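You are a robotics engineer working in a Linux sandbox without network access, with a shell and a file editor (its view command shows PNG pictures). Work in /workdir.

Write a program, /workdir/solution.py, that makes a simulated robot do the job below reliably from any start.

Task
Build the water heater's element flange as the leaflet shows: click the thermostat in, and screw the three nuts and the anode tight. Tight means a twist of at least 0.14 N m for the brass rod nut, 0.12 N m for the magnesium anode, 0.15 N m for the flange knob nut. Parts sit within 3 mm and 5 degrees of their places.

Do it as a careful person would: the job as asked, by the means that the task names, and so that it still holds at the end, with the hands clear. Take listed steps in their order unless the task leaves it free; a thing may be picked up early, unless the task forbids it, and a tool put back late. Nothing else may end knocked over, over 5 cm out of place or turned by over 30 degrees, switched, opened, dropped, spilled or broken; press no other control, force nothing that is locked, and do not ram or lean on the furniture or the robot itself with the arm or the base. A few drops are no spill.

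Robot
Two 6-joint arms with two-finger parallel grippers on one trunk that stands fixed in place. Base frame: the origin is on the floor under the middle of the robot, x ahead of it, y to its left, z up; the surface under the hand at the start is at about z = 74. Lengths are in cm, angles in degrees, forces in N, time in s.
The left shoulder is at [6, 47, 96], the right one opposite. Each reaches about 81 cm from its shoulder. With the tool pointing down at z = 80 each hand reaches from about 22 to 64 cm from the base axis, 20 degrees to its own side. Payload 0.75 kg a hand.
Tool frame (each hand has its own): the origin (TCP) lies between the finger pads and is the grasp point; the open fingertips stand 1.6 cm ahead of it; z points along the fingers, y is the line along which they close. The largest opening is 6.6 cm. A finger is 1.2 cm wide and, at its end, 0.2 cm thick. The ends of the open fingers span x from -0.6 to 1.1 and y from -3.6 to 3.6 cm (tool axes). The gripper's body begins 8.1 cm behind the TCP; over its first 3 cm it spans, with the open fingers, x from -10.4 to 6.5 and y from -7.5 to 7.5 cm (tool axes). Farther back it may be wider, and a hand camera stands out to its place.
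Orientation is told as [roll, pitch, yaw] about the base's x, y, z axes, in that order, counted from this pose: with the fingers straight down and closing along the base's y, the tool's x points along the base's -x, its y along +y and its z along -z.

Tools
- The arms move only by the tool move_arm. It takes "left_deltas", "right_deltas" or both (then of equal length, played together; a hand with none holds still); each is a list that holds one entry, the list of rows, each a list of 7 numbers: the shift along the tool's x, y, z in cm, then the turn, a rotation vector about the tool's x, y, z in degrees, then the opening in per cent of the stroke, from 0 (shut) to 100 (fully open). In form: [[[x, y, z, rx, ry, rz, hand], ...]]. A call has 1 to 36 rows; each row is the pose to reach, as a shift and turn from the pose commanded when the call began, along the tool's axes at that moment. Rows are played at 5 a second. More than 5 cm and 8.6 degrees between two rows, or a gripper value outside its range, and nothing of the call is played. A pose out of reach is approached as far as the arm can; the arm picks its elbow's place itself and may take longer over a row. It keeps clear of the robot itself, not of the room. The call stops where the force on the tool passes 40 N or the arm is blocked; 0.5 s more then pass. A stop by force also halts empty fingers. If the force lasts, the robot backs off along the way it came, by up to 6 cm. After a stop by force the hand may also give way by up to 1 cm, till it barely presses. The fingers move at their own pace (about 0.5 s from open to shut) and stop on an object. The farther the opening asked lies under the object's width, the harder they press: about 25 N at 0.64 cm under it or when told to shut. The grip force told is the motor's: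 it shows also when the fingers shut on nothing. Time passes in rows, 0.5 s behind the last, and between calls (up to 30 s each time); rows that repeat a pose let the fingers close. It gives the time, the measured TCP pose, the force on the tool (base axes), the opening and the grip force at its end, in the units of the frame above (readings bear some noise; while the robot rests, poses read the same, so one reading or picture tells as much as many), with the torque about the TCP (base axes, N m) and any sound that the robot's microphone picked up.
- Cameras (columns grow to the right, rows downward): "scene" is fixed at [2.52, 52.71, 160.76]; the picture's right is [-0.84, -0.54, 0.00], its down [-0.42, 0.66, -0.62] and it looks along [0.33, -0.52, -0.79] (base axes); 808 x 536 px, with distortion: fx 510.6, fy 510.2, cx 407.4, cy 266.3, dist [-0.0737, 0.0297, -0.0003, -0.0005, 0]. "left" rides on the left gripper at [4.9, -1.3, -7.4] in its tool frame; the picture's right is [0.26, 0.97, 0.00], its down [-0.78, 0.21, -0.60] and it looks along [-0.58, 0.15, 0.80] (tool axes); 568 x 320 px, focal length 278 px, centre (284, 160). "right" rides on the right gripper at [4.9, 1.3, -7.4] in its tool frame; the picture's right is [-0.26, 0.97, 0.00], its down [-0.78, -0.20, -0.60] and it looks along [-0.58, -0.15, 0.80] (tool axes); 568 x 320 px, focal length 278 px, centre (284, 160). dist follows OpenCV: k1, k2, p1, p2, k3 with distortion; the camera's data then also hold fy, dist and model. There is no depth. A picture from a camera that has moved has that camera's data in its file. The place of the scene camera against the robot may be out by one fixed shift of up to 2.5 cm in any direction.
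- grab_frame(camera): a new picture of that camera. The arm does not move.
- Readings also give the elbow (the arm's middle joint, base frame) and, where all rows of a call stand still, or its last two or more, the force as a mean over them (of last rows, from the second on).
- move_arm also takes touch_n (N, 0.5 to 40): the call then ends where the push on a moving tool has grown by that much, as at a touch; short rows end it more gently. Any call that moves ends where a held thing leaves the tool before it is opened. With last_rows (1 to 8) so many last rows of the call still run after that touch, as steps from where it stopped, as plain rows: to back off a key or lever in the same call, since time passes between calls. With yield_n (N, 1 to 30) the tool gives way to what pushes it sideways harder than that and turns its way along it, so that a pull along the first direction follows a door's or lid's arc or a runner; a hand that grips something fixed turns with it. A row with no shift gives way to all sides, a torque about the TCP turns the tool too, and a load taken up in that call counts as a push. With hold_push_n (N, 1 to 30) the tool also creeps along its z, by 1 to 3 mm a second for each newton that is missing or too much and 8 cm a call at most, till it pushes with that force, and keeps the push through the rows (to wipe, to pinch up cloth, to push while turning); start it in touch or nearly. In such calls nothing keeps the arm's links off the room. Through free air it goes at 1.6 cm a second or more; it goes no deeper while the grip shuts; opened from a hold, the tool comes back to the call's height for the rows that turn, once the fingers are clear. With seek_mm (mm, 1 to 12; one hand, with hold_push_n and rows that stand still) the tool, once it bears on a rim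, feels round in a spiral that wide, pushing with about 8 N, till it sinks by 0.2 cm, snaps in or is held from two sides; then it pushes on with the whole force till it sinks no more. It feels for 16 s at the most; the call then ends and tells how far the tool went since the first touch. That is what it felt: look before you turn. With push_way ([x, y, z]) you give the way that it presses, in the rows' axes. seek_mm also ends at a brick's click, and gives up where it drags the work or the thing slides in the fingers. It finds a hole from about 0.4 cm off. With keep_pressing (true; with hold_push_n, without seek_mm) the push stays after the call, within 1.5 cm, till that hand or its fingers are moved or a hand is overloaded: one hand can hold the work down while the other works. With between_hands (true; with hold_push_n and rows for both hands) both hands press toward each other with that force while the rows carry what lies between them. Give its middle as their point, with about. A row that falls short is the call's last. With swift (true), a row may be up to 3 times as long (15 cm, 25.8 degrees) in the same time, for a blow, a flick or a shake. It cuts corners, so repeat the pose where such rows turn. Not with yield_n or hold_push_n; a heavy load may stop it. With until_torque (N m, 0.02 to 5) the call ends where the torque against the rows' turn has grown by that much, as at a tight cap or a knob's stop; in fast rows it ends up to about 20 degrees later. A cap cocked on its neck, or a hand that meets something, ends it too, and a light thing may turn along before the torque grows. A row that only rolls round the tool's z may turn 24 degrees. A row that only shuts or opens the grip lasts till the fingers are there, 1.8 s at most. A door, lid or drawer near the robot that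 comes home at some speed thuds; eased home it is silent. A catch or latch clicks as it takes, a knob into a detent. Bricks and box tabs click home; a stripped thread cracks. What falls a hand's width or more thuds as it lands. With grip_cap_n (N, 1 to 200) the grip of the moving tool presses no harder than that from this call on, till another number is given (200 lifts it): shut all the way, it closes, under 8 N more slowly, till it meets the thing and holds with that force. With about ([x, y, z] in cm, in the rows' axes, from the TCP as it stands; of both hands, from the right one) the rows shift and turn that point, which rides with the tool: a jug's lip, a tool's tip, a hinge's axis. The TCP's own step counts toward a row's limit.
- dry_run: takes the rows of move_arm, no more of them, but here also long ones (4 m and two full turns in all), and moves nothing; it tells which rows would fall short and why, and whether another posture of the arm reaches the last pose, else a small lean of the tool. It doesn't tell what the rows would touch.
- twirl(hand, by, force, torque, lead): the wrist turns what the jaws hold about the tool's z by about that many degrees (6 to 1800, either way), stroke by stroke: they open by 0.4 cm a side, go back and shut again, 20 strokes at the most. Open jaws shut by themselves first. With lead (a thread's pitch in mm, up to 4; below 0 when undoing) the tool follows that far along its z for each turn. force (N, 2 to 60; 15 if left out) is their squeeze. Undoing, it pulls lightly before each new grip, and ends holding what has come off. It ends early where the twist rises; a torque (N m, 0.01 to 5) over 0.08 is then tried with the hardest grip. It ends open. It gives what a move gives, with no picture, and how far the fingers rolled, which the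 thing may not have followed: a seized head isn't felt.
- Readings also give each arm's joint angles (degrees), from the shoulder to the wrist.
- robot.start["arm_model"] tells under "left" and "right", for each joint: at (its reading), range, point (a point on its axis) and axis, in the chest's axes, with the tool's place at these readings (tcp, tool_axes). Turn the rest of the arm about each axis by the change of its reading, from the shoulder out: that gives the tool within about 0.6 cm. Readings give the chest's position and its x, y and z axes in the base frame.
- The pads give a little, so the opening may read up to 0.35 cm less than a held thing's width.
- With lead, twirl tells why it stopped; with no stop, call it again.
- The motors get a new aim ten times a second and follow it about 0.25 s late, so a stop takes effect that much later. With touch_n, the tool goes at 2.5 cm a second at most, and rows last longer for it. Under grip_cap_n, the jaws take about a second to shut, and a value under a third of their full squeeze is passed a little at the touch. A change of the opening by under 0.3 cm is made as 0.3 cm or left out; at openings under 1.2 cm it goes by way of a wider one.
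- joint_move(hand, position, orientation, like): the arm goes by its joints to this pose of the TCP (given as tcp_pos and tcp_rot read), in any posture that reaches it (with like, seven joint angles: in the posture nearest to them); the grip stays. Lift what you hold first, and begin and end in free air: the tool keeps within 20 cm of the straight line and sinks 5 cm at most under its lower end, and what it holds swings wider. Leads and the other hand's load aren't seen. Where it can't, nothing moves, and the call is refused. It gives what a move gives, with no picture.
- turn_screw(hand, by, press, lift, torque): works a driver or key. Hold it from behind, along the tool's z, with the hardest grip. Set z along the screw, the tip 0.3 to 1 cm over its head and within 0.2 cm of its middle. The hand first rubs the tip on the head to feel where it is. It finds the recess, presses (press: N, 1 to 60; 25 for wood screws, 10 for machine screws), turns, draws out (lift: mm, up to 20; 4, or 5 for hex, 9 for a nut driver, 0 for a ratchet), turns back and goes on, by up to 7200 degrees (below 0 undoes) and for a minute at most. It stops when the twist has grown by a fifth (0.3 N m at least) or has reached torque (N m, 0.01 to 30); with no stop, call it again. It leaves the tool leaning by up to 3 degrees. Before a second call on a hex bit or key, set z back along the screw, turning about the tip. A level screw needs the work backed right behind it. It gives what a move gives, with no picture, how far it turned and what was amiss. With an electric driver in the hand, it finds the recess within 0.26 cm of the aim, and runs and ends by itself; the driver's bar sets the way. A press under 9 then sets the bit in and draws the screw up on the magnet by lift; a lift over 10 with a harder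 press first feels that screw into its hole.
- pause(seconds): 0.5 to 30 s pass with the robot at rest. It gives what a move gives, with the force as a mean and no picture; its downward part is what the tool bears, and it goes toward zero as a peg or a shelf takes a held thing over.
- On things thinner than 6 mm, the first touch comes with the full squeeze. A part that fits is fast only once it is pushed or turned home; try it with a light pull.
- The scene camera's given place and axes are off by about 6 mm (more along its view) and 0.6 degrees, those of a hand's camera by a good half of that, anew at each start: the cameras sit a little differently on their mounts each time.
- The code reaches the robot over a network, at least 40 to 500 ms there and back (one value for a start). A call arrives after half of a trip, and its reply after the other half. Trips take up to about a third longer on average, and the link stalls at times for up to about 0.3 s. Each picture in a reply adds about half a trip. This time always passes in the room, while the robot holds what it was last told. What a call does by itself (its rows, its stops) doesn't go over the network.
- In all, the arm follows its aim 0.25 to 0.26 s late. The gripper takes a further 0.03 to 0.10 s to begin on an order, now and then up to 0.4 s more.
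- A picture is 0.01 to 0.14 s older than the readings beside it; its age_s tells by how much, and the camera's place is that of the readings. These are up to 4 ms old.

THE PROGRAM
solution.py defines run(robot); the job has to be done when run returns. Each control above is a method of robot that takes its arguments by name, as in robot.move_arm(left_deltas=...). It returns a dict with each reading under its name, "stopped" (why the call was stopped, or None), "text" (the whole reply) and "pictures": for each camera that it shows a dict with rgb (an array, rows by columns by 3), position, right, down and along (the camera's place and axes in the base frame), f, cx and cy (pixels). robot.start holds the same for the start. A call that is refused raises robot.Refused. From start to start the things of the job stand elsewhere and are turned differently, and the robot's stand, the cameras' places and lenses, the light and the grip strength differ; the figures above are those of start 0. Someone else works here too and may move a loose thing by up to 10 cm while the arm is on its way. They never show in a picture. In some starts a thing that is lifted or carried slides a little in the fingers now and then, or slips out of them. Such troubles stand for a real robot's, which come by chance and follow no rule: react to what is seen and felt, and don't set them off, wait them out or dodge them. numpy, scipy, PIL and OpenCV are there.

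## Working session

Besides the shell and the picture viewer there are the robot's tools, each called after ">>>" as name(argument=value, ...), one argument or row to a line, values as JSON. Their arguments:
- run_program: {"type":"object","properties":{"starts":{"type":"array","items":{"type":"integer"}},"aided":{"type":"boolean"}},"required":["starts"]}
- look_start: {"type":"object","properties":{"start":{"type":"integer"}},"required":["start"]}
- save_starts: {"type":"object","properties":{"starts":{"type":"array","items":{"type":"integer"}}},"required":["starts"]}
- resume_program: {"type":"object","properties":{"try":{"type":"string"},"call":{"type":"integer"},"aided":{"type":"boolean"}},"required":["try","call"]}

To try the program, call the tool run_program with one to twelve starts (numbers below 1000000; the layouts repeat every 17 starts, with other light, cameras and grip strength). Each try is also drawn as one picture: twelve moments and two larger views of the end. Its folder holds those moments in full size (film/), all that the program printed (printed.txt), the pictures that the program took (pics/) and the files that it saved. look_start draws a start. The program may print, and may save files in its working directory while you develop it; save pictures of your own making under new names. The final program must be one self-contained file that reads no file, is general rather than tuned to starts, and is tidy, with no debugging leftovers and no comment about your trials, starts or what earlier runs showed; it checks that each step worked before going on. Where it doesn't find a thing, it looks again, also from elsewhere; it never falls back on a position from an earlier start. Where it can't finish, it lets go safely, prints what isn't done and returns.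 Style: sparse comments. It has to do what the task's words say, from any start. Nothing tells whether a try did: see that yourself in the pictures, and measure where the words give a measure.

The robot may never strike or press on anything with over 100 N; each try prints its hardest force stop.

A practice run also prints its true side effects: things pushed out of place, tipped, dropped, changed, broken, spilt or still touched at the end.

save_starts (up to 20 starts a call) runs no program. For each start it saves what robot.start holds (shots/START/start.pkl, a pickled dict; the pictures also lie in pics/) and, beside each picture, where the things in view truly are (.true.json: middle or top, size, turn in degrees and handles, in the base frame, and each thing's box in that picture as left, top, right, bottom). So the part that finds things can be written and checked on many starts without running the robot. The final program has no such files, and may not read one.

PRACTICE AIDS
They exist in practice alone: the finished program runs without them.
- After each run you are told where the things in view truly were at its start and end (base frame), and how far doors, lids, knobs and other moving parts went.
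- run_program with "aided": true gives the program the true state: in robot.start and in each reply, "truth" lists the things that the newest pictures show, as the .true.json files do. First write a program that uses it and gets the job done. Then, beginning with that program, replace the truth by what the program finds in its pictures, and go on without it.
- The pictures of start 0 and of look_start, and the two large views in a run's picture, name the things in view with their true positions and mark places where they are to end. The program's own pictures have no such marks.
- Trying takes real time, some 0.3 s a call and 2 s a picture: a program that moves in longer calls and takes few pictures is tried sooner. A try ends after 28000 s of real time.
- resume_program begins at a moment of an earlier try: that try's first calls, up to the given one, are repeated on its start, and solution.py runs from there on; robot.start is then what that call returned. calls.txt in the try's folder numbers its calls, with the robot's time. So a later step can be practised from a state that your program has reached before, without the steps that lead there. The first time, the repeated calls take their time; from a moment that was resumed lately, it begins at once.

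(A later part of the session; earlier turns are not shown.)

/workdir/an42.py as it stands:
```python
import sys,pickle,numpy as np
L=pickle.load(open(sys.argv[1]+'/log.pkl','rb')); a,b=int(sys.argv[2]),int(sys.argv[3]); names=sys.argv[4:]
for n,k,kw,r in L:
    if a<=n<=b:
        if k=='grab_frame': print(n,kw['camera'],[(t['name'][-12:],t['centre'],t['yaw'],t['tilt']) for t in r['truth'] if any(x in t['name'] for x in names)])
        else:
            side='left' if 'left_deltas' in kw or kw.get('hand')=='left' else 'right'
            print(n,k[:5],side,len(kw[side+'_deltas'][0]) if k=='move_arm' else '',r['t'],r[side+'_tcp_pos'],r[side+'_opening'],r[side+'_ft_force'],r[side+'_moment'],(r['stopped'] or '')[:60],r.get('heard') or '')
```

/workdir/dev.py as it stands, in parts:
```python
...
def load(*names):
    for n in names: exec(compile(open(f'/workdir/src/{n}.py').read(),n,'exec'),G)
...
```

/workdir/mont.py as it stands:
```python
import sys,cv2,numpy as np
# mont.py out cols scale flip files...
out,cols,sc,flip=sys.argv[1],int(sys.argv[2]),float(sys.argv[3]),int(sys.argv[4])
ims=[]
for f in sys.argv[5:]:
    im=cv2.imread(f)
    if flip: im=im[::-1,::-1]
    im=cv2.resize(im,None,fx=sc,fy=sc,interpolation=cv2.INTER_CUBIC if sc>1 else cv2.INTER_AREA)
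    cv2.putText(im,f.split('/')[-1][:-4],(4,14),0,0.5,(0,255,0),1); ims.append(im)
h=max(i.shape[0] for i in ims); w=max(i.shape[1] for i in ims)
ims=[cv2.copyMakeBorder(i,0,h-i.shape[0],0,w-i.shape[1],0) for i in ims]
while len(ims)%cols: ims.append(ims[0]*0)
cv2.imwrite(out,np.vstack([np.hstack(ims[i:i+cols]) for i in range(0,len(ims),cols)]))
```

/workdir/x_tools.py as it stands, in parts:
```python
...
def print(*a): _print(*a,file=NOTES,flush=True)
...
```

View /workdir/tmp/m.jpg

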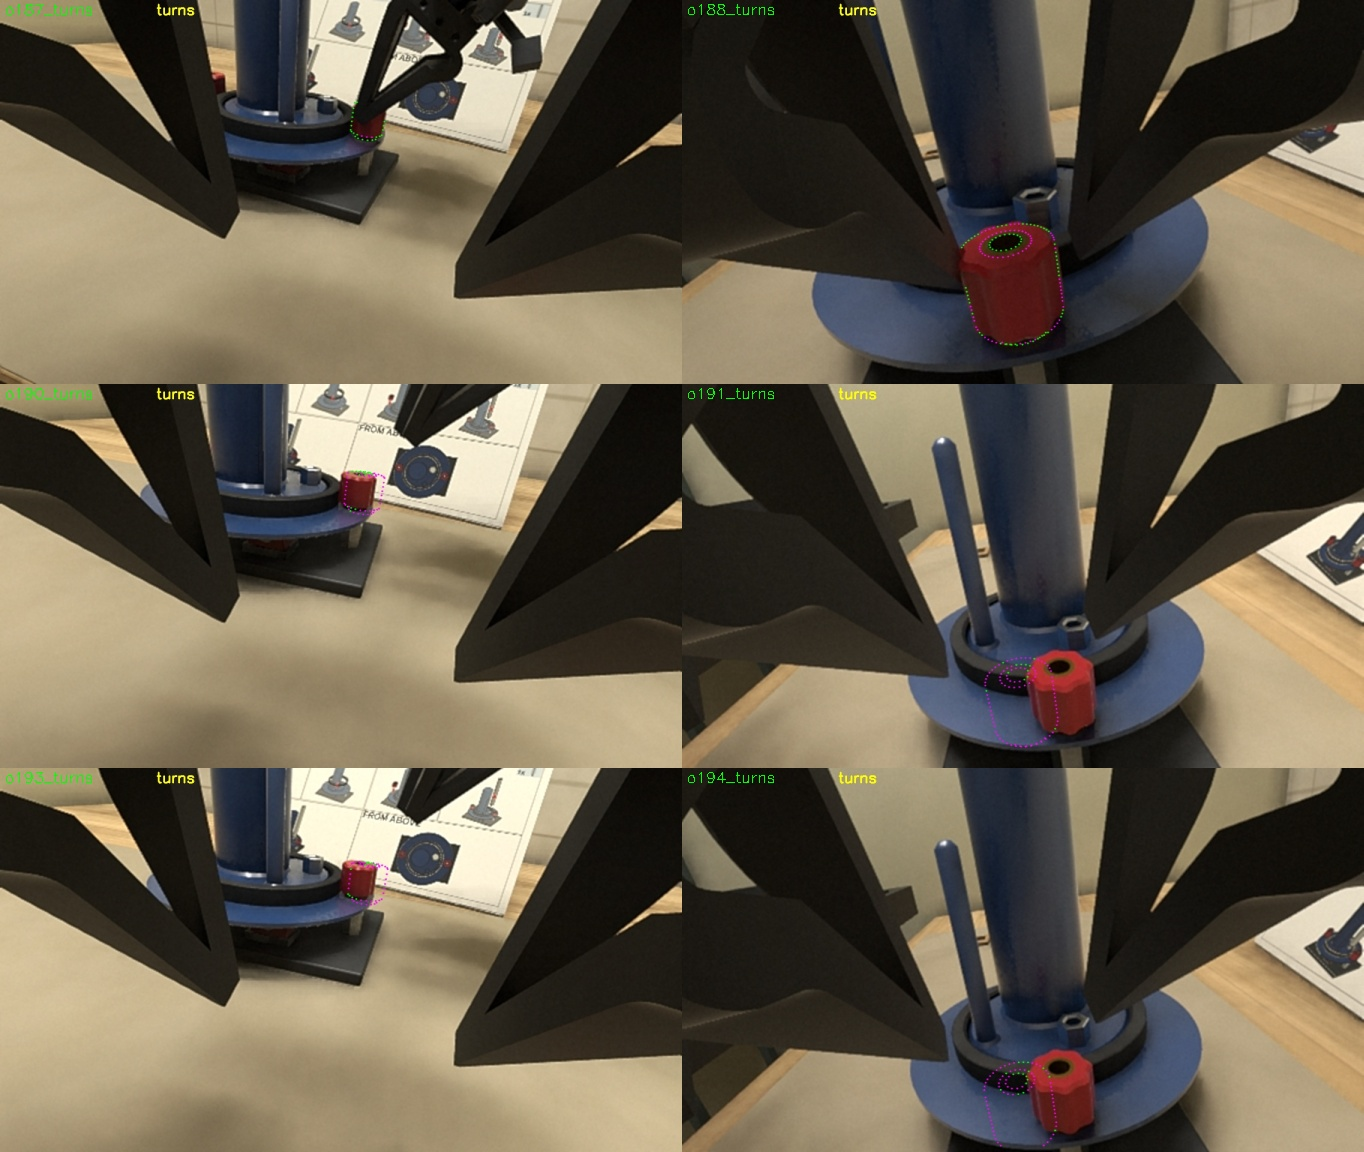

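```bash
cd /workdir && sed -n '/===== flange/,/===== gasket/p' runs/030_start96/notes.txt | cut -c1-200
```

```text
===== flange 587.3
 589 #331/112 inspect flange right 0.77 err [-0.11 -0.06 -0.17] yaw 11.3/12.0 lean 0.2/0 [  4.81 -22.04  -0.17]
 594 #333/112 inspect flange right
 599 #335/113 inspect flange right 0.78 err [ 0.01 -0.07 -0.18] yaw 12.4/12.0 lean 0.2/0 [  4.93 -22.07  -0.18]
 599 #335/114 seen 0.78 err [ 0.01 -0.07 -0.18] yaw 12.4/12.0 lean 0.2/0 [  4.93 -22.07  -0.18]
 599 #335/114 plan flange 0.57 right 40 35 -20.00 [  0.15 -22.     0.  ]
 612 #337/115 pre 0.90 err [ 0.05 -0.1  -0.15] yaw 14.5/12.0 lean 0.3/0
 617 #340/115 shut 5.18 [ 0.03 -0.04  0.03  0.13 -0.11  0.01]
 619 #342/116 held 0.77 err [ 0.21 -0.08 -0.18] yaw 26.1/10.0 lean 2.7/3
Attempt 1: the right arm stopped: stopped in row 5 (right hand): the arm was blocked; the commanded pose is now the measured one
 621 #343/116 TROUBLE the right arm stopped: stopped in row 5 (right hand): the arm was blocked; the commanded pose is now the measured one
 633 #352/119 over 0.69 err [ 0.1  -0.17 -0.08] yaw -63.8/-65.0 lean 4.1/4 [ 0.7  -0.16 21.54 -0.53 -4.06 -3.77]
 638 #356/121 align 0.72 err [ 0.01 -0.06 -0.01] yaw -61.8/-61.0 lean 4.3/4 [-0.06  0.12 18.92 -0.8  -4.27 -1.77]
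 643 #360/123 align 0.71 err [ 0.01 -0.12 -0.04] yaw -59.6/-60.0 lean 4.2/4 [ 0.03 -0.12 18.78 -0.73 -4.17  0.4 ]
 649 #364/125 stage 0.72 err [0.04 0.04 0.01] yaw -64.1/-65.0 lean 4.4/4 [ 2.06  7.98 15.13 -1.06 -4.22 -4.08]
 655 #365/125 lower 14.20 0 [ -0.33 -10.15  15.24   1.37   0.61   0.87] 5.14 F[5.3, 5.6, -3.3] M[0.3, 0.31, -0.02]
 656 #366/125 lower 14.20 2.50 [  0.76 -10.34  15.19   1.32   0.02   2.94] 5.14 F[-5.0, 0.1, -5.3] M[0.4, 0.15, 0.02]
 658 #367/125 lower 14.20 -2.50 [ -0.88 -11.46  15.01   0.43   0.26  -2.47] 5.14 F[7.6, 3.4, -4.7] M[0.04, 0.05, -0.05]
 660 #368/125 lower 16.51 0.00 [ -0.32 -11.29  17.07   0.41   0.87   0.22] 5.14 F[-6.2, -2.3, -9.5] M[0.04, -0.29, 0.04]
 660 #370/127 again 0.61 err [ 0.09 -0.07 -0.04] yaw -60.7/-61.0 lean 7.3/8 [ -1.6  -10.98  17.22   2.1    6.96  -0.72]
 663 #371/127 lower 14.20 0 [ -0.2  -10.82  14.92   0.8    0.15   0.44] 5.14 F[-1.8, 1.7, -3.2] M[0.07, 0.41, -0.13]
 663 #373/129 stage 0.66 err [ 0.1  -0.1   0.04] yaw -59.4/-60.0 lean 3.5/4 [ -0.89 -10.73  15.05   1.31   3.23   0.6 ]
 667 #374/129 lower 11.70 0 [ -0.24 -10.44  12.42   0.83   0.2    0.71] 5.14 F[-1.8, 2.1, -3.1] M[0.1, 0.31, -0.13]
 667 #376/131 stage 0.71 err [ 0.07 -0.07  0.12] yaw -61.7/-59.0 lean 3.8/4 [ -0.93 -10.23  12.44   1.75   3.35  -1.74]
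 671 #377/131 lower 6.30 0 [ -0.35 -10.35   6.99   0.99   0.38   0.82] 5.14 F[-2.8, 1.7, -2.4] M[0.19, 0.33, -0.16]
 671 #379/133 stage 0.79 err [ 0.1  -0.11 -0.14] yaw -55.1/-57.0 lean 4.4/5 [ -1.1  -10.27   6.78   1.94   3.99   4.86]
 674 #380/133 lower 4.10 0 [ -0.24 -10.38   4.95   0.79   0.18   1.09] 5.14 F[-4.9, 0.9, -0.2] M[0.08, 0.3, -0.23]
 675 #381/133 lower 4.10 2.50 [  0.87 -10.63   5.37   0.34  -0.02   3.64] 5.15 F[-9.6, -0.7, 4.7] M[-0.11, 0.35, -0.36]
 677 #382/133 lower 4.10 -2.50 [ -0.69 -11.01   5.15   0.38  -0.3   -1.85] 5.14 F[-0.8, 0.9, -0.4] M[0.0, -0.09, -0.06]
 679 #383/133 lower 6.65 0.00 [ -0.25 -11.08   7.49   0.93   1.05  -0.06] 5.14 F[1.0, -0.2, -10.1] M[0.1, -0.18, 0.13]
 679 #385/135 again 0.79 err [ 0.03 -0.11 -0.15] yaw -59.1/-62.0 lean 6.8/7 [ -1.36 -10.74   7.6    2.75   6.2    0.89]
 682 #386/135 lower 4.10 0 [  0.01 -10.69   5.07   0.18   0.12   1.05] 5.14 F[-5.1, 1.0, 0.9] M[-0.09, 0.35, -0.36]
 684 #387/135 lower 4.10 5 [  2.34 -10.9    5.72  -0.15  -0.61   6.48] 5.15 F[-6.5, -0.2, 6.6] M[-0.33, 0.28, -0.46]
 686 #388/135 lower 4.10 -5 [ -1.94 -11.     4.94   0.59   0.2   -4.66] 5.14 F[-0.1, 0.0, -3.5] M[-0.05, -0.04, -0.18]
 688 #389/135 lower 6.44 0.00 [ -0.31 -11.05   7.2    1.01   1.1    0.27] 5.14 F[1.3, -0.2, -11.0] M[0.01, -0.19, 0.14]
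 688 #391/137 again 0.79 err [ 0.11 -0.13 -0.18] yaw -59.9/-62.0 lean 8.7/9 [ -1.83 -10.59   7.51   3.24   8.03   0.06]
 692 #392/137 lower 4.10 0 [ -0.09 -10.44   4.98   0.82   0.27   1.27] 5.14 F[-4.1, 0.8, 0.1] M[0.01, 0.23, -0.23]
Attempt 2: the flange does not go down
 692 #392/137 TROUBLE the flange does not go down
 712 #401/139 carried 0.23 err [-0.6  -0.13 -4.74] yaw 7.0/52.0 lean 23.3/67
While backing off: the right arm stopped: stopped in row 18 (right hand): the arm was blocked; the commanded pose is now the measured one
 730 #408/140 carried 0.25 err [1.64 1.34 0.05] yaw -2.1/-17.0 lean 13.2/3
 747 #416/140 inspect flange right
 751 #418/140 inspect flange right
 757 #420/141 inspect flange right 0.73 err [-0.04 -0.02 -0.17] yaw -3.4/-4.0 lean 0.3/0 [  3.1  -25.23  -0.17]
 761 #422/142 inspect flange right 0.78 err [-0.04 -0.06 -0.19] yaw -4.4/-4.0 lean 0.3/0 [  3.09 -25.24  -0.19]
 761 #422/143 seen 0.78 err [-0.04 -0.06 -0.19] yaw -4.4/-4.0 lean 0.3/0 [  3.09 -25.24  -0.19]
 761 #422/143 plan flange 0.46 right 60 82 60.00 [0.  0.  3.5]
 771 #424/144 pre 0.82 err [ 0.02 -0.04 -0.15] yaw -3.8/-4.0 lean 0.1/0
 776 #427/144 shut 5.32 [ 0.05 -0.02  0.04 -0.01 -0.15 -0.1 ]
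 778 #429/145 held 0.77 err [ 0.05 -0.1  -0.17] yaw -4.1/-4.0 lean 0.2/0
 787 #433/147 over 0.66 err [ 0.09 -0.07 -0.04] yaw -0.4/0.0 lean 0.5/0 [ 0.01  0.19 17.96  0.49 -0.16 -0.36]
 792 #437/149 align 0.66 err [ 0.06 -0.07 -0.06] yaw -0.1/0.0 lean 0.6/1 [-0.05  0.11 15.54  0.6   0.03 -0.13]
 798 #441/151 stage 0.76 err [ 0.06 -0.06 -0.09] yaw 0.2/1.0 lean 1.1/1 [ 0.07  0.04 11.01  0.74 -0.77  0.19]
 800 #442/151 lower 14.20 0 [ 0.25 -0.17 10.84 -0.07 -0.09 -0.34] 5.32 F[-5.8, -5.1, -6.5] M[0.22, -0.01, 0.09]
 800 #444/153 stage 0.77 err [ 0.07 -0.02 -0.09] yaw -0.3/0.0 lean 0.1/0 [ 0.27 -0.11 10.91  0.08  0.03 -0.27]
 803 #445/153 lower 11.70 0 [-0.02 -0.01  8.07  0.05 -0.14  0.29] 5.32 F[1.2, 0.5, -4.4] M[-0.14, -0.06, -0.05]
 803 #447/155 stage 0.73 err [ 0.1   0.01 -0.11] yaw 0.0/0.0 lean 0.5/0 [ 0.07  0.02  8.09  0.07 -0.51  0.04]
 807 #448/155 lower 6.30 0 [ 0.02 -0.03  2.67  0.21  0.24  0.05] 5.32 F[1.3, 0.4, -4.0] M[-0.15, 0.0, -0.03]
 807 #450/157 stage 0.80 err [ 0.02  0.02 -0.14] yaw 0.3/0.0 lean 0.6/1 [-0.05  0.06  2.66  0.32  0.56  0.29]
 810 #451/157 lower 4.10 0 [ 0.11 -0.03  0.68  0.22  0.06 -0.28] 5.32 F[1.0, 1.4, -4.1] M[-0.11, 0.08, 0.0]
 810 #453/159 stage 0.73 err [ 0.02  0.01 -0.07] yaw -0.3/0.0 lean 0.4/0 [ 0.11  0.07  0.73  0.42  0.11 -0.27]
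 812 #454/159 lower 3.00 0 [ 0.16  0.11 -0.08  0.52 -0.03 -0.11] 5.32 F[-6.4, -7.0, -3.1] M[-0.24, 0.15, 0.08]
 816 #459/161 placed 0.81 err [-0.01 -0.02 -0.12] yaw 0.2/0.0 lean 0.2/0 [ 0.06  0.07 -0.02 -0.05  0.2   0.2 ]
CHECKPOINT flange call 459
===== gasket 816.9
```

```bash
cd /workdir && sed -n '/===== knob nut 2/,/===== anode/p' runs/030_start88/notes.txt | cut -c1-190 | head -75
```

```text
===== knob nut 2 1147.8
1153 #551/181 inspect knob right 0.65 err [ 0.21  0.32 -0.05] yaw -0.0/22.0 lean 0.0/0 [ 12.62 -34.46  -0.05]
1153 #551/182 seen 0.65 err [ 0.21  0.32 -0.05] yaw -0.0/22.0 lean 0.0/0 [ 12.62 -34.46  -0.05]
1160 #553/183 inspect anode right 0.76 err [ 0.23  0.16 -0.04] yaw 0.0/0.0 lean 0.2/0 [  7.94 -35.8    0.01]
1160 #553/184 seen 0.76 err [ 0.23  0.16 -0.04] yaw 0.0/0.0 lean 0.2/0 [  7.94 -35.8    0.01]
1160 #553/184 plan anode 0.92 right 0 40 50.00 [-23.62  -1.21   8.  ]
1165 #556/185 pre 0.72 err [ 0.38  0.1  -0.13] yaw 0.1/0.0 lean 0.3/0
1170 #559/185 shut 2.00 [-0.02 -0.07 -0.15 -0.    0.06  0.33]
1174 #561/186 held 0.84 err [ 0.38  0.04 -0.11] yaw 0.4/0.0 lean 1.0/1
1179 #562/186 plan anode 0.92 left -90 65 -40.00 [-23.62  -1.21   8.  ]
1189 #566/188 check 0.90 err [ 0.09 -0.09 -0.1 ] yaw 49.5/50.0 lean 0.2/0 [-0.   -0.31 -0.25 -0.12  0.17 -0.45]
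1195 #569/188 shut 2.00 [-0.02  0.02 -0.19  0.05  0.01  0.13]
1200 #573/189 held 0.93 err [ 0.12 -0.13 -0.61] yaw 49.6/50.0 lean 0.6/1
1212 #577/190 inspect knob right 0.58 err [ 0.22  0.26 -0.06] yaw -0.0/22.0 lean 0.0/0 [ 12.63 -34.53  -0.06]
1212 #577/190 plan knob 0.79 right 20 24 60.00 [ -2.7 -16.    0. ]
1220 #580/191 pre 0.60 err [ 0.24  0.09 -0.07] yaw -0.0/22.0 lean 0.1/0
1225 #583/191 shut 2.44 [-0.08  0.01 -0.19  0.03  0.31  0.04]
1227 #585/192 held 0.59 err [ 0.34  0.09 -0.1 ] yaw 0.3/22.0 lean 0.6/0
1232 #587/193 carried 0.71 err [ 0.08  0.02 -0.14] yaw 40.0/62.0 lean 0.2/0
1247 #593/193 plan anode 0.92 right 0 40 50.00 [-23.62  -1.21   8.  ]
1253 #597/195 check 0.92 err [ 0.09 -0.11 -0.1 ] yaw 50.1/50.0 lean 0.3/0 [ 0.04 -0.17  0.15  0.24 -0.1   0.05]
1259 #600/195 shut 2.00 [-0.01  0.04 -0.09  0.03 -0.01 -0.42]
1263 #604/196 held 0.92 err [-0.01 -0.07 -0.07] yaw 50.2/51.0 lean 0.2/0
1274 #609/198 over 0.78 err [0.39 0.12 0.18] yaw 0.7/2.0 lean 0.4/1 [ 0.3   0.22  6.92  0.38 -0.28  0.71]
1281 #614/200 align 0.77 err [ 0.45  0.08 -0.17] yaw 0.4/2.0 lean 0.2/1 [ 0.26  0.09  3.97 -0.19 -0.27  0.37]
1289 #619/202 align 0.76 err [ 0.48  0.1  -0.11] yaw 0.3/2.0 lean 1.0/0 [ 0.22 -0.01  4.13 -0.31 -1.12  0.3 ]
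1299 #625/204 align 0.73 err [ 0.45  0.12 -0.13] yaw 0.2/2.0 lean 0.3/1 [ 0.15 -0.2   4.11 -0.35 -0.2   0.18]
1304 #629/206 align 0.75 err [ 0.5   0.15 -0.09] yaw 0.2/2.0 lean 0.4/1 [ 0.01  0.01  4.25 -0.45 -0.29  0.22]
1307 #630/206 plain [ 0.33 -0.06  3.35 -0.42 -1.06  0.1 ] 2.0 F[-0.1, 0.3, 5.4] M[-0.01, 0.26, -0.08]
1309 #633/208 check 0.76 err [ 0.47  0.09 -0.08] yaw 0.0/2.0 lean 0.6/1 [ 0.06 -0.07  3.36 -0.63 -0.14  0.02]
1312 #636/210 over 0.77 err [ 0.45  0.06 -0.05] yaw 0.4/3.0 lean 0.5/1 [-0.05  0.26  4.79 -0.18  0.36  0.44]
1319 #641/212 align 0.76 err [ 0.47  0.13 -0.11] yaw 0.2/3.0 lean 0.1/1 [ 0.17  0.04  4.13 -0.17 -0.2   0.24]
1324 #645/214 align 0.72 err [ 0.51  0.09 -0.09] yaw 0.2/3.0 lean 0.4/1 [ 0.05  0.08  4.15 -0.25 -0.5   0.19]
1327 #646/214 plain [ 0.37  0.01  3.36 -0.22 -1.25  0.17] 2.0 F[0.3, -0.4, 4.6] M[0.01, 0.26, -0.04]
1328 #649/216 check 0.71 err [ 0.48  0.03 -0.03] yaw 0.0/3.0 lean 0.5/1 [ 0.12  0.    3.41 -0.4  -0.52  0.02]
1332 #652/218 over 0.75 err [ 0.45  0.1  -0.14] yaw 0.1/3.0 lean 0.8/2 [-0.09  0.25  4.8   0.08  0.59  0.15]
1337 #656/220 align 0.73 err [ 0.51  0.04 -0.11] yaw 0.0/3.0 lean 0.3/1 [ 0.17  0.03  4.23 -0.3   0.01  0.05]
1340 #657/220 plain [ 0.54 -0.04  3.34 -0.36 -0.83  0.04] 2.0 F[-0.2, 0.4, 5.9] M[-0.07, 0.25, -0.06]
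1341 #660/222 check 0.72 err [ 0.51  0.03 -0.08] yaw 0.2/3.0 lean 0.9/2 [ 0.19 -0.03  3.36 -0.62  0.52  0.15]
1344 #663/224 over 0.74 err [ 0.49  0.06 -0.1 ] yaw 0.5/3.0 lean 0.4/2 [0.   0.3  4.84 0.01 0.27 0.46]
1352 #668/226 align 0.78 err [ 0.47  0.11 -0.11] yaw 0.2/3.0 lean 0.7/0 [ 0.27  0.13  4.13 -0.07 -0.86  0.23]
1361 #674/228 align 0.74 err [ 0.47  0.14 -0.16] yaw 0.1/3.0 lean 0.3/1 [ 0.11  0.17  4.19 -0.01 -0.46  0.13]
1366 #678/230 align 0.75 err [ 0.46  0.12 -0.1 ] yaw -0.0/3.0 lean 1.0/0 [ 0.11  0.14  4.24 -0.07 -1.14 -0.03]
1370 #679/230 plain [ 0.45  0.02  3.36 -0.17 -1.94  0.01] 2.0 F[-0.7, 0.1, 5.3] M[-0.02, 0.25, -0.08]
1371 #682/232 check 0.71 err [ 0.53  0.06 -0.05] yaw 0.5/4.0 lean 1.0/0 [ 0.17  0.04  3.39 -0.35 -1.1   0.5 ]
1374 #685/234 over 0.75 err [ 0.47  0.11 -0.09] yaw 0.4/4.0 lean 0.3/2 [0.01 0.35 5.26 0.01 0.12 0.38]
1381 #690/236 align 0.71 err [ 0.45  0.09 -0.11] yaw 0.2/4.0 lean 0.1/1 [ 0.06 -0.07  4.13 -0.01 -0.24  0.2 ]
1387 #694/238 align 0.71 err [ 0.47  0.03 -0.06] yaw 0.2/4.0 lean 0.6/1 [ 0.06 -0.14  4.18  0.04 -0.76  0.15]
1389 #695/238 plain [ 0.48 -0.17  3.36  0.01 -1.55  0.14] 2.0 F[0.6, -0.9, 5.2] M[-0.07, 0.26, -0.05]
1391 #698/240 check 0.74 err [ 0.53  0.03 -0.06] yaw 0.3/4.0 lean 0.3/1 [ 0.17 -0.18  3.38 -0.22 -0.44  0.27]
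1394 #701/242 over 0.72 err [ 0.44  0.04 -0.08] yaw 0.4/4.0 lean 0.8/2 [-0.11  0.16  4.86 -0.12  0.67  0.36]
1401 #706/244 align 0.72 err [ 0.49  0.03 -0.07] yaw 0.3/4.0 lean 0.3/1 [ 0.23 -0.02  4.17  0.13 -0.43  0.33]
1407 #710/246 align 0.70 err [ 0.5   0.03 -0.12] yaw 0.1/4.0 lean 0.8/1 [ 0.11 -0.02  4.12  0.08 -0.93  0.11]
1410 #711/246 plain [ 0.52 -0.07  3.35 -0.01 -1.7   0.19] 2.0 F[0.2, 0.2, 5.6] M[-0.07, 0.26, -0.07]
1411 #714/248 check 0.72 err [ 0.44  0.07 -0.05] yaw 0.7/4.0 lean 0.5/1 [ 0.21 -0.02  3.4  -0.16 -0.65  0.68]
Attempt 1: the anode does not go on
1414 #715/248 TROUBLE the anode does not go on
1421 #722/251 over 0.76 err [ 0.44  0.1  -0.07] yaw 0.7/4.0 lean 3.3/2 [ 0.84 -0.19  6.39 -0.83 -3.33  0.65]
1426 #726/253 align 0.71 err [ 0.52  0.06 -0.14] yaw 0.1/4.0 lean 0.1/1 [ 0.1   0.07  4.2  -0.14 -0.1   0.05]
1433 #731/255 align 0.70 err [ 0.47  0.04 -0.08] yaw 0.2/4.0 lean 0.7/1 [ 0.26  0.06  4.16 -0.11 -0.81  0.18]
1443 #737/257 align 0.67 err [ 0.48  0.11 -0.1 ] yaw 0.1/4.0 lean 0.4/1 [ 0.13  0.08  4.14  0.19 -0.54  0.15]
1446 #738/257 plain [ 0.49  0.06  3.38  0.22 -1.28  0.23] 2.0 F[0.8, 0.5, 5.7] M[-0.04, 0.27, -0.06]
1447 #741/259 check 0.69 err [ 0.47  0.1  -0.05] yaw 0.6/5.0 lean 0.5/1 [ 0.22  0.08  3.39  0.25 -0.52  0.59]
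1450 #744/261 over 0.69 err [ 0.51  0.08 -0.1 ] yaw 0.3/4.0 lean 0.4/2 [0.06 0.26 5.14 0.27 0.06 0.32]
1455 #748/263 align 0.68 err [ 0.49  0.09 -0.07] yaw 0.0/4.0 lean 0.1/1 [-0.03  0.01  4.27 -0.08 -0.08  0.01]
1459 #749/263 plain [ 0.48 -0.05  3.33 -0.13 -1.06  0.15] 2.0 F[1.7, 0.4, 7.7] M[-0.08, 0.26, -0.07]
1460 #752/265 check 0.70 err [ 0.49  0.06 -0.03] yaw 0.5/4.0 lean 0.3/2 [ 0.16 -0.06  3.41 -0.34 -0.04  0.46]
1463 #755/267 over 0.73 err [ 0.5   0.04 -0.04] yaw 0.3/4.0 lean 0.4/2 [0.02 0.2  5.1  0.17 0.23 0.29]
1468 #759/269 align 0.72 err [ 0.49  0.07 -0.13] yaw 0.2/4.0 lean 0.2/1 [ 0.18  0.04  4.21  0.18 -0.2   0.16]
1471 #760/269 plain [ 0.32 -0.13  2.9   0.02 -0.46 -0.06] 2.0 F[1.2, 0.0, 1.1] M[-0.12, 0.1, -0.08]
1473 #763/271 check 0.72 err [ 0.47  0.09 -0.15] yaw -0.2/4.0 lean 0.8/1 [ 0.3  -0.16  2.29  0.12 -0.96 -0.18]
1476 #764/271 lower 0 0.00 [-0.04 -0.2   0.01 -0.41 -0.05  0.1 ] 2.0 F[-0.3, -0.3, 1.1] M[-0.09, 0.05, -0.05]
1493 #771/272 inspect knob right 0.77 err [-0.1  -0.12 -0.02] yaw 0.0/62.0 lean 0.1/0 [ -2.82 -16.27  -0.02]
1493 #771/273 seen 0.77 err [-0.1  -0.12 -0.02] yaw 0.0/62.0 lean 0.1/0 [ -2.82 -16.27  -0.02]
1493 #771/273 plan knob 0.90 right 100 42 70.00 [ 0.   -7.    4.57]
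```

```bash
cd /workdir && python an42.py runs/030_start96 338 347 sheathed anode| cut -c1-200; python an42.py runs/030_start96 391 414 sheathed anode | cut -c1-200; cd runs/030_start96; python ../../mont.py ../../tmp/m.jpg 2 0.62 0 o115* o116* o137* o138* o139* o140*
```

```text
338 move_ right 5 614.7 [58.4, -19.21, 89.45] 6.6 [-5.9, -2.0, 0.2] [-0.01, -0.13, -0.04]  
339 move_ right 4 616.2 [58.29, -19.11, 88.68] 6.6 [1.0, 1.2, 1.7] [-0.06, 0.14, 0.11]  
340 move_ right 2 617.5 [58.32, -19.14, 88.65] 5.18 [-0.4, -1.9, 4.8] [0.03, 0.1, 0.22]  
341 move_ right 5 619.1 [58.19, -19.23, 89.75] 5.14 [8.1, 3.6, -14.6] [0.13, -0.08, -0.06]  
342 right [('athed flange', [58.3, -19.4, 83.7], -80.0, 3), ('nesium anode', [60.5, -33.5, 84.2], -90.0, 0)]
343 move_ right 24 621.9 [58.01, -19.36, 91.38] 5.14 [1.3, 1.5, -4.3] [-0.03, 0.09, 0.06] stopped in row 5 (right hand): the arm was blocked; the comm 
344 scene [('athed flange', [57.9, -19.8, 85.2], -81.0, 3), ('nesium anode', [60.5, -33.5, 84.2], -90.0, 0)]
345 move_ right 2 623.2 [57.99, -19.38, 91.31] 5.14 [0.5, 0.4, -4.4] [-0.04, 0.11, 0.06]  
346 move_ right 2 624.3 [57.76, -19.52, 91.22] 5.14 [-3.0, -0.2, -9.0] [0.04, -0.18, -0.05]  
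347 joint right  625.3 [57.83, -19.5, 91.27] 5.14 [4.3, 1.4, -6.1] [0.03, 0.11, 0.08]  
391 right [('athed flange', [52.8, -30.4, 90.3], -152.0, 9), ('nesium anode', [60.5, -33.5, 84.2], -95.0, 0)]
392 move_ right 9 692.4 [54.0, -30.75, 92.97] 5.14 [-4.1, 0.8, 0.1] [0.01, 0.23, -0.23]  
393 scene [('athed flange', [53.1, -29.8, 88.0], -151.0, 6), ('nesium anode', [60.9, -33.6, 84.2], -97.0, 3)]
394 move_ left 2 693.7 [49.78, -0.62, 93.2] 6.54 [-1.4, 1.5, 0.4] [0.1, 0.08, -0.02]  
395 move_ left 2 694.8 [49.78, -0.62, 93.2] 6.54 [-0.8, 1.3, 0.0] [0.11, 0.11, -0.06]  
396 move_ left 7 696.9 [49.68, 1.17, 96.38] 6.54 [8.9, -8.4, -0.4] [-0.06, -0.1, 0.05]  
397 move_ right 6 698.8 [54.05, -41.9, 93.24] 5.14 [6.4, 2.7, -9.1] [-0.05, -0.17, -0.14]  
398 move_ right 15 702.5 [54.04, -53.09, 93.7] 5.14 [6.2, 0.4, -9.7] [-0.02, -0.25, -0.14]  
399 move_ right 36 711.0 [57.0, -23.82, 99.94] 5.72 [0.5, 15.5, 11.0] [-0.42, -0.65, 0.52]  
400 move_ right 2 712.6 [56.52, -23.67, 96.63] 5.93 [2.2, 16.8, 6.5] [-0.27, -0.56, 0.84]  
401 right [('athed flange', [56.6, -25.9, 95.7], -38.0, 67), ('nesium anode', [60.5, -34.0, 84.2], -87.0, 4)]
402 move_ right 25 718.0 [55.71, -22.94, 92.53] 5.64 [1.2, 4.1, -4.3] [0.2, -0.08, 0.31] stopped in row 18 (right hand): the arm was blocked; the com 
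403 move_ right 2 719.1 [55.5, -22.54, 92.47] 5.61 [0.0, 3.6, -3.4] [0.04, -0.07, 0.38]  
404 move_ right 2 720.2 [55.53, -22.52, 92.38] 5.6 [1.7, 2.9, -7.1] [0.14, -0.05, 0.34]  
405 move_ left 17 724.5 [22.66, 49.81, 99.99] 6.54 [3.8, 0.8, 1.0] [-0.02, -0.11, 0.01]  
406 joint right  726.5 [55.41, -22.18, 92.56] 4.32 [0.4, 0.1, -8.3] [0.27, -0.03, -0.09]  
407 move_ right 15 730.1 [58.37, -19.13, 91.9] 4.27 [-7.3, -3.6, -7.0] [0.22, -0.02, 0.04]  
408 right [('athed flange', [55.6, -22.2, 86.4], -107.0, 3), ('nesium anode', [60.5, -33.5, 84.2], -85.0, 0)]
409 move_ right 17 735.4 [58.57, -18.47, 90.1] 4.26 [-0.7, 1.4, -0.9] [-0.07, -0.1, -0.06]  
410 move_ right 6 737.2 [58.85, -18.64, 89.28] 4.25 [-4.1, -1.8, 4.9] [-0.13, 0.09, 0.03]  
411 move_ right 2 738.3 [59.0, -18.6, 89.35] 4.25 [-2.0, -1.4, 8.0] [-0.24, 0.3, 0.09]  
412 move_ right 2 739.4 [59.0, -18.6, 89.35] 4.25 [1.6, 1.1, 0.9] [-0.07, -0.06, -0.16]  
413 move_ right 2 740.7 [58.99, -18.61, 89.35] 6.6 [4.2, 1.0, -0.9] [0.05, 0.08, 0.12]  
414 move_ right 7 742.8 [57.62, -21.04, 92.23] 6.6 [5.6, 2.4, -2.8] [-0.07, -0.04, -0.06]  
```

View /workdir/tmp/m.jpg

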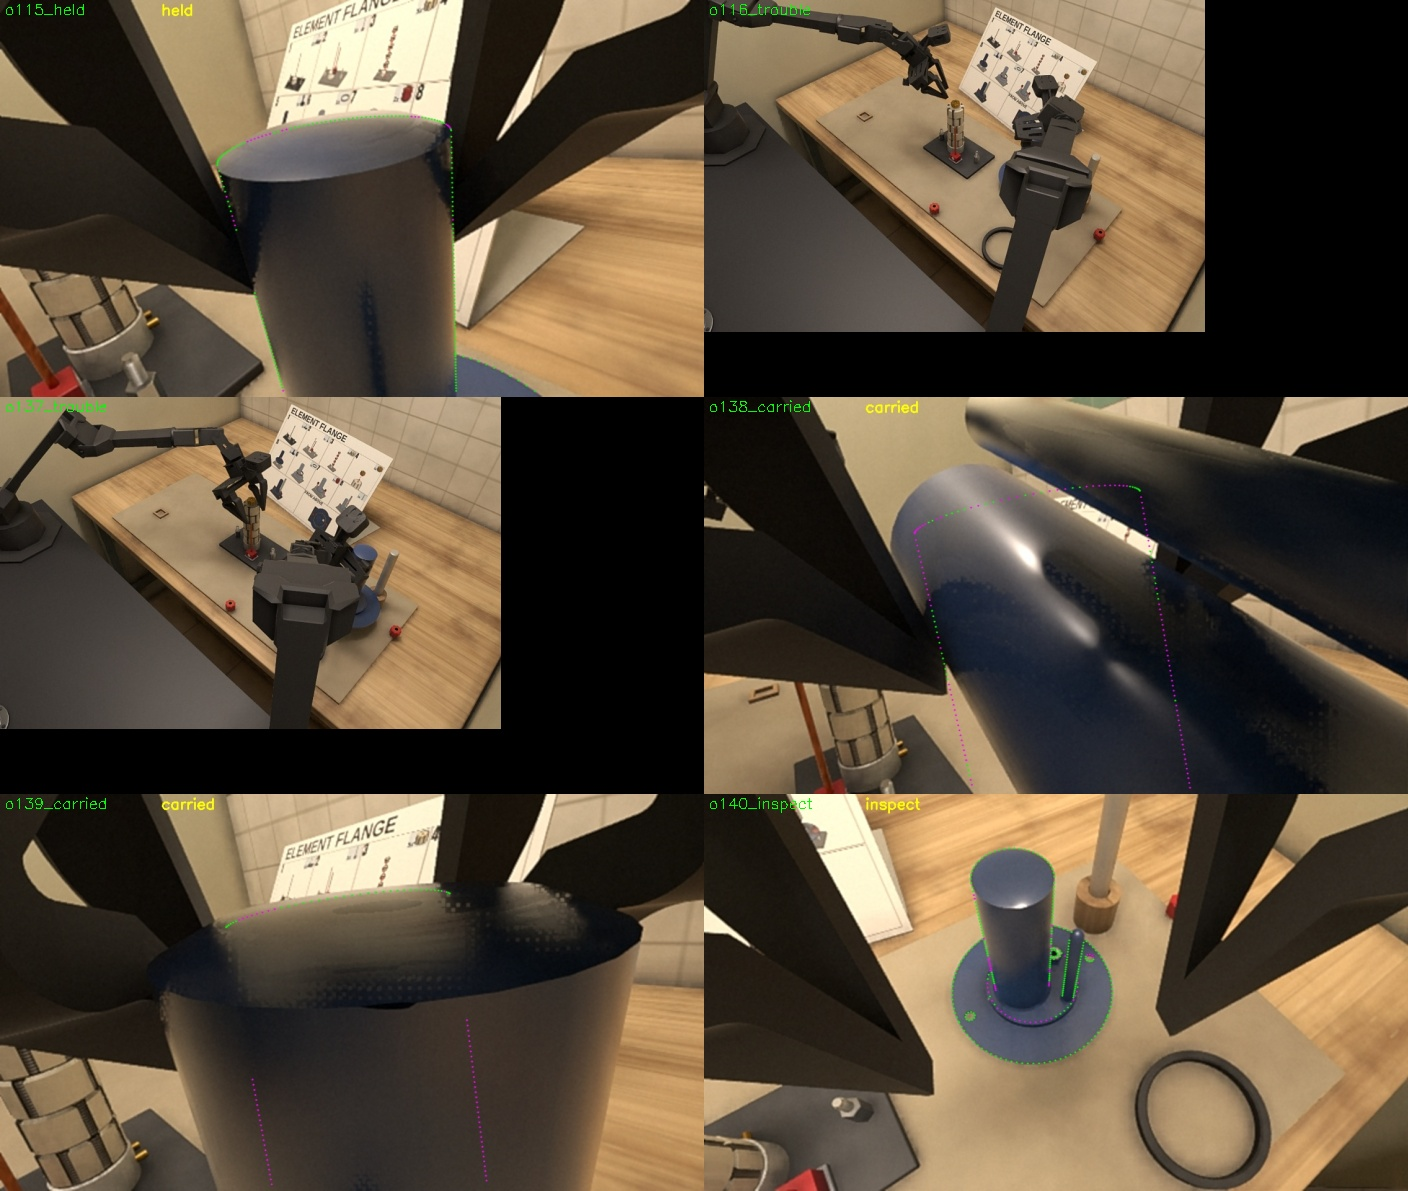

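```bash
cd /workdir && python - <<'EOF'
import pickle,numpy as np,glob,re,collections
L=pickle.load(open('runs/030_start96/log.pkl','rb'))
for n,k,kw,r in L:
    if n in (341,343,362,402):
        print(n,np.round(np.array(kw['right_deltas'][0])[[0,1,2,3,4,-1]][:,:3],1).tolist())
        print('   ',' | '.join(l for l in r['text'].split('\n') if l.strip() and not l.startswith(('left_','right_','chest','t:')))[:700], r['right_joint angles'])
C=collections.Counter()
for f in glob.glob('runs/030_*/log.pkl'):
    for n,k,kw,r in pickle.load(open(f,'rb')):
        if k!='grab_frame':
            for l in r['text'].split('\n'):
                if l.strip() and not l.startswith(('left_','right_','chest','t:')): C[re.sub(r'-?[\d.]+','#',l)[:170]]+=1
for l,c in C.most_common(25): print(c,l)
EOF
```

```text
341 [[-3.3, -0.3, -3.2], [-3.7, -0.4, -3.9], [-4.1, -0.4, -4.5], [-4.5, -0.3, -5.2], [-4.5, -0.3, -5.2], [-4.5, -0.3, -5.2]]
    right joints allow a turn about the tool's z of: [220.0, -120.0] [21.1, 34.2, 0.0, 78.2, 31.5, 42.7, -49.4]
343 [[-1.1, 0.1, -1.3], [-2.1, 0.2, -2.6], [-3.0, 0.3, -4.0], [-3.0, 0.3, -4.0], [-1.9, 1.0, -2.7], [4.6, 3.3, 0.9]]
    right joints allow a turn about the tool's z of: [220.0, -130.0] | stops so far: 1 | stopped in row 5 (right hand): the arm was blocked; the commanded pose is now the measured one [21.2, 34.1, 0.0, 74.1, 27.5, 49.2, -44.1]
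362 [[0.8, 2.7, -0.2], [1.6, 5.4, -0.4], [2.4, 8.1, -0.7], [3.2, 10.8, -0.9], [4.0, 13.5, -1.1], [6.3, 21.6, -1.8]]
    right hand out of reach, approached as far as the arm can: row 5 (row 5: the arm is stretched; short by 2.9 cm and 0.0 degrees) | right joints allow a turn about the tool's z of: [120.0, -230.0] | stops so far: 1 [45.1, 52.4, 0.0, 17.6, -29.3, 93.4, 59.3]
402 [[0.1, -0.2, 0.0], [0.2, -0.3, 0.1], [0.2, -0.4, 0.1], [0.3, -0.4, 0.1], [0.3, -0.4, 0.2], [2.7, -1.1, 2.4]]
    right joints allow a turn about the tool's z of: [280.0, -70.0] | stops so far: 2 | stopped in row 18 (right hand): the arm was blocked; the commanded pose is now the measured one [10.8, 28.5, 0.0, 93.4, 70.5, 49.4, -107.6]
3389 right joints allow a turn about the tool's z of: [#, #]
3046 left joints allow a turn about the tool's z of: [#, #]
532 head pan, tilt: [#, #]
341 stops so far: #
59 stopped in row # (right hand): the torque grew by the amount asked; the commanded pose is now the measured one
44 stopped in row # (left hand): the torque grew by the amount asked; the commanded pose is now the measured one
16 heard: snap
5 heard: pop
4 stopped in row # (right hand): the held thing left the tool; the commanded pose is now the measured one
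2 stopped in row # (left hand): the held thing left the tool; the commanded pose is now the measured one
2 stopped in row # (right hand): the arm was blocked; the commanded pose is now the measured one
1 right hand out of reach, approached as far as the arm can: row # (row #: the arm is stretched; short by # cm and # degrees)
```

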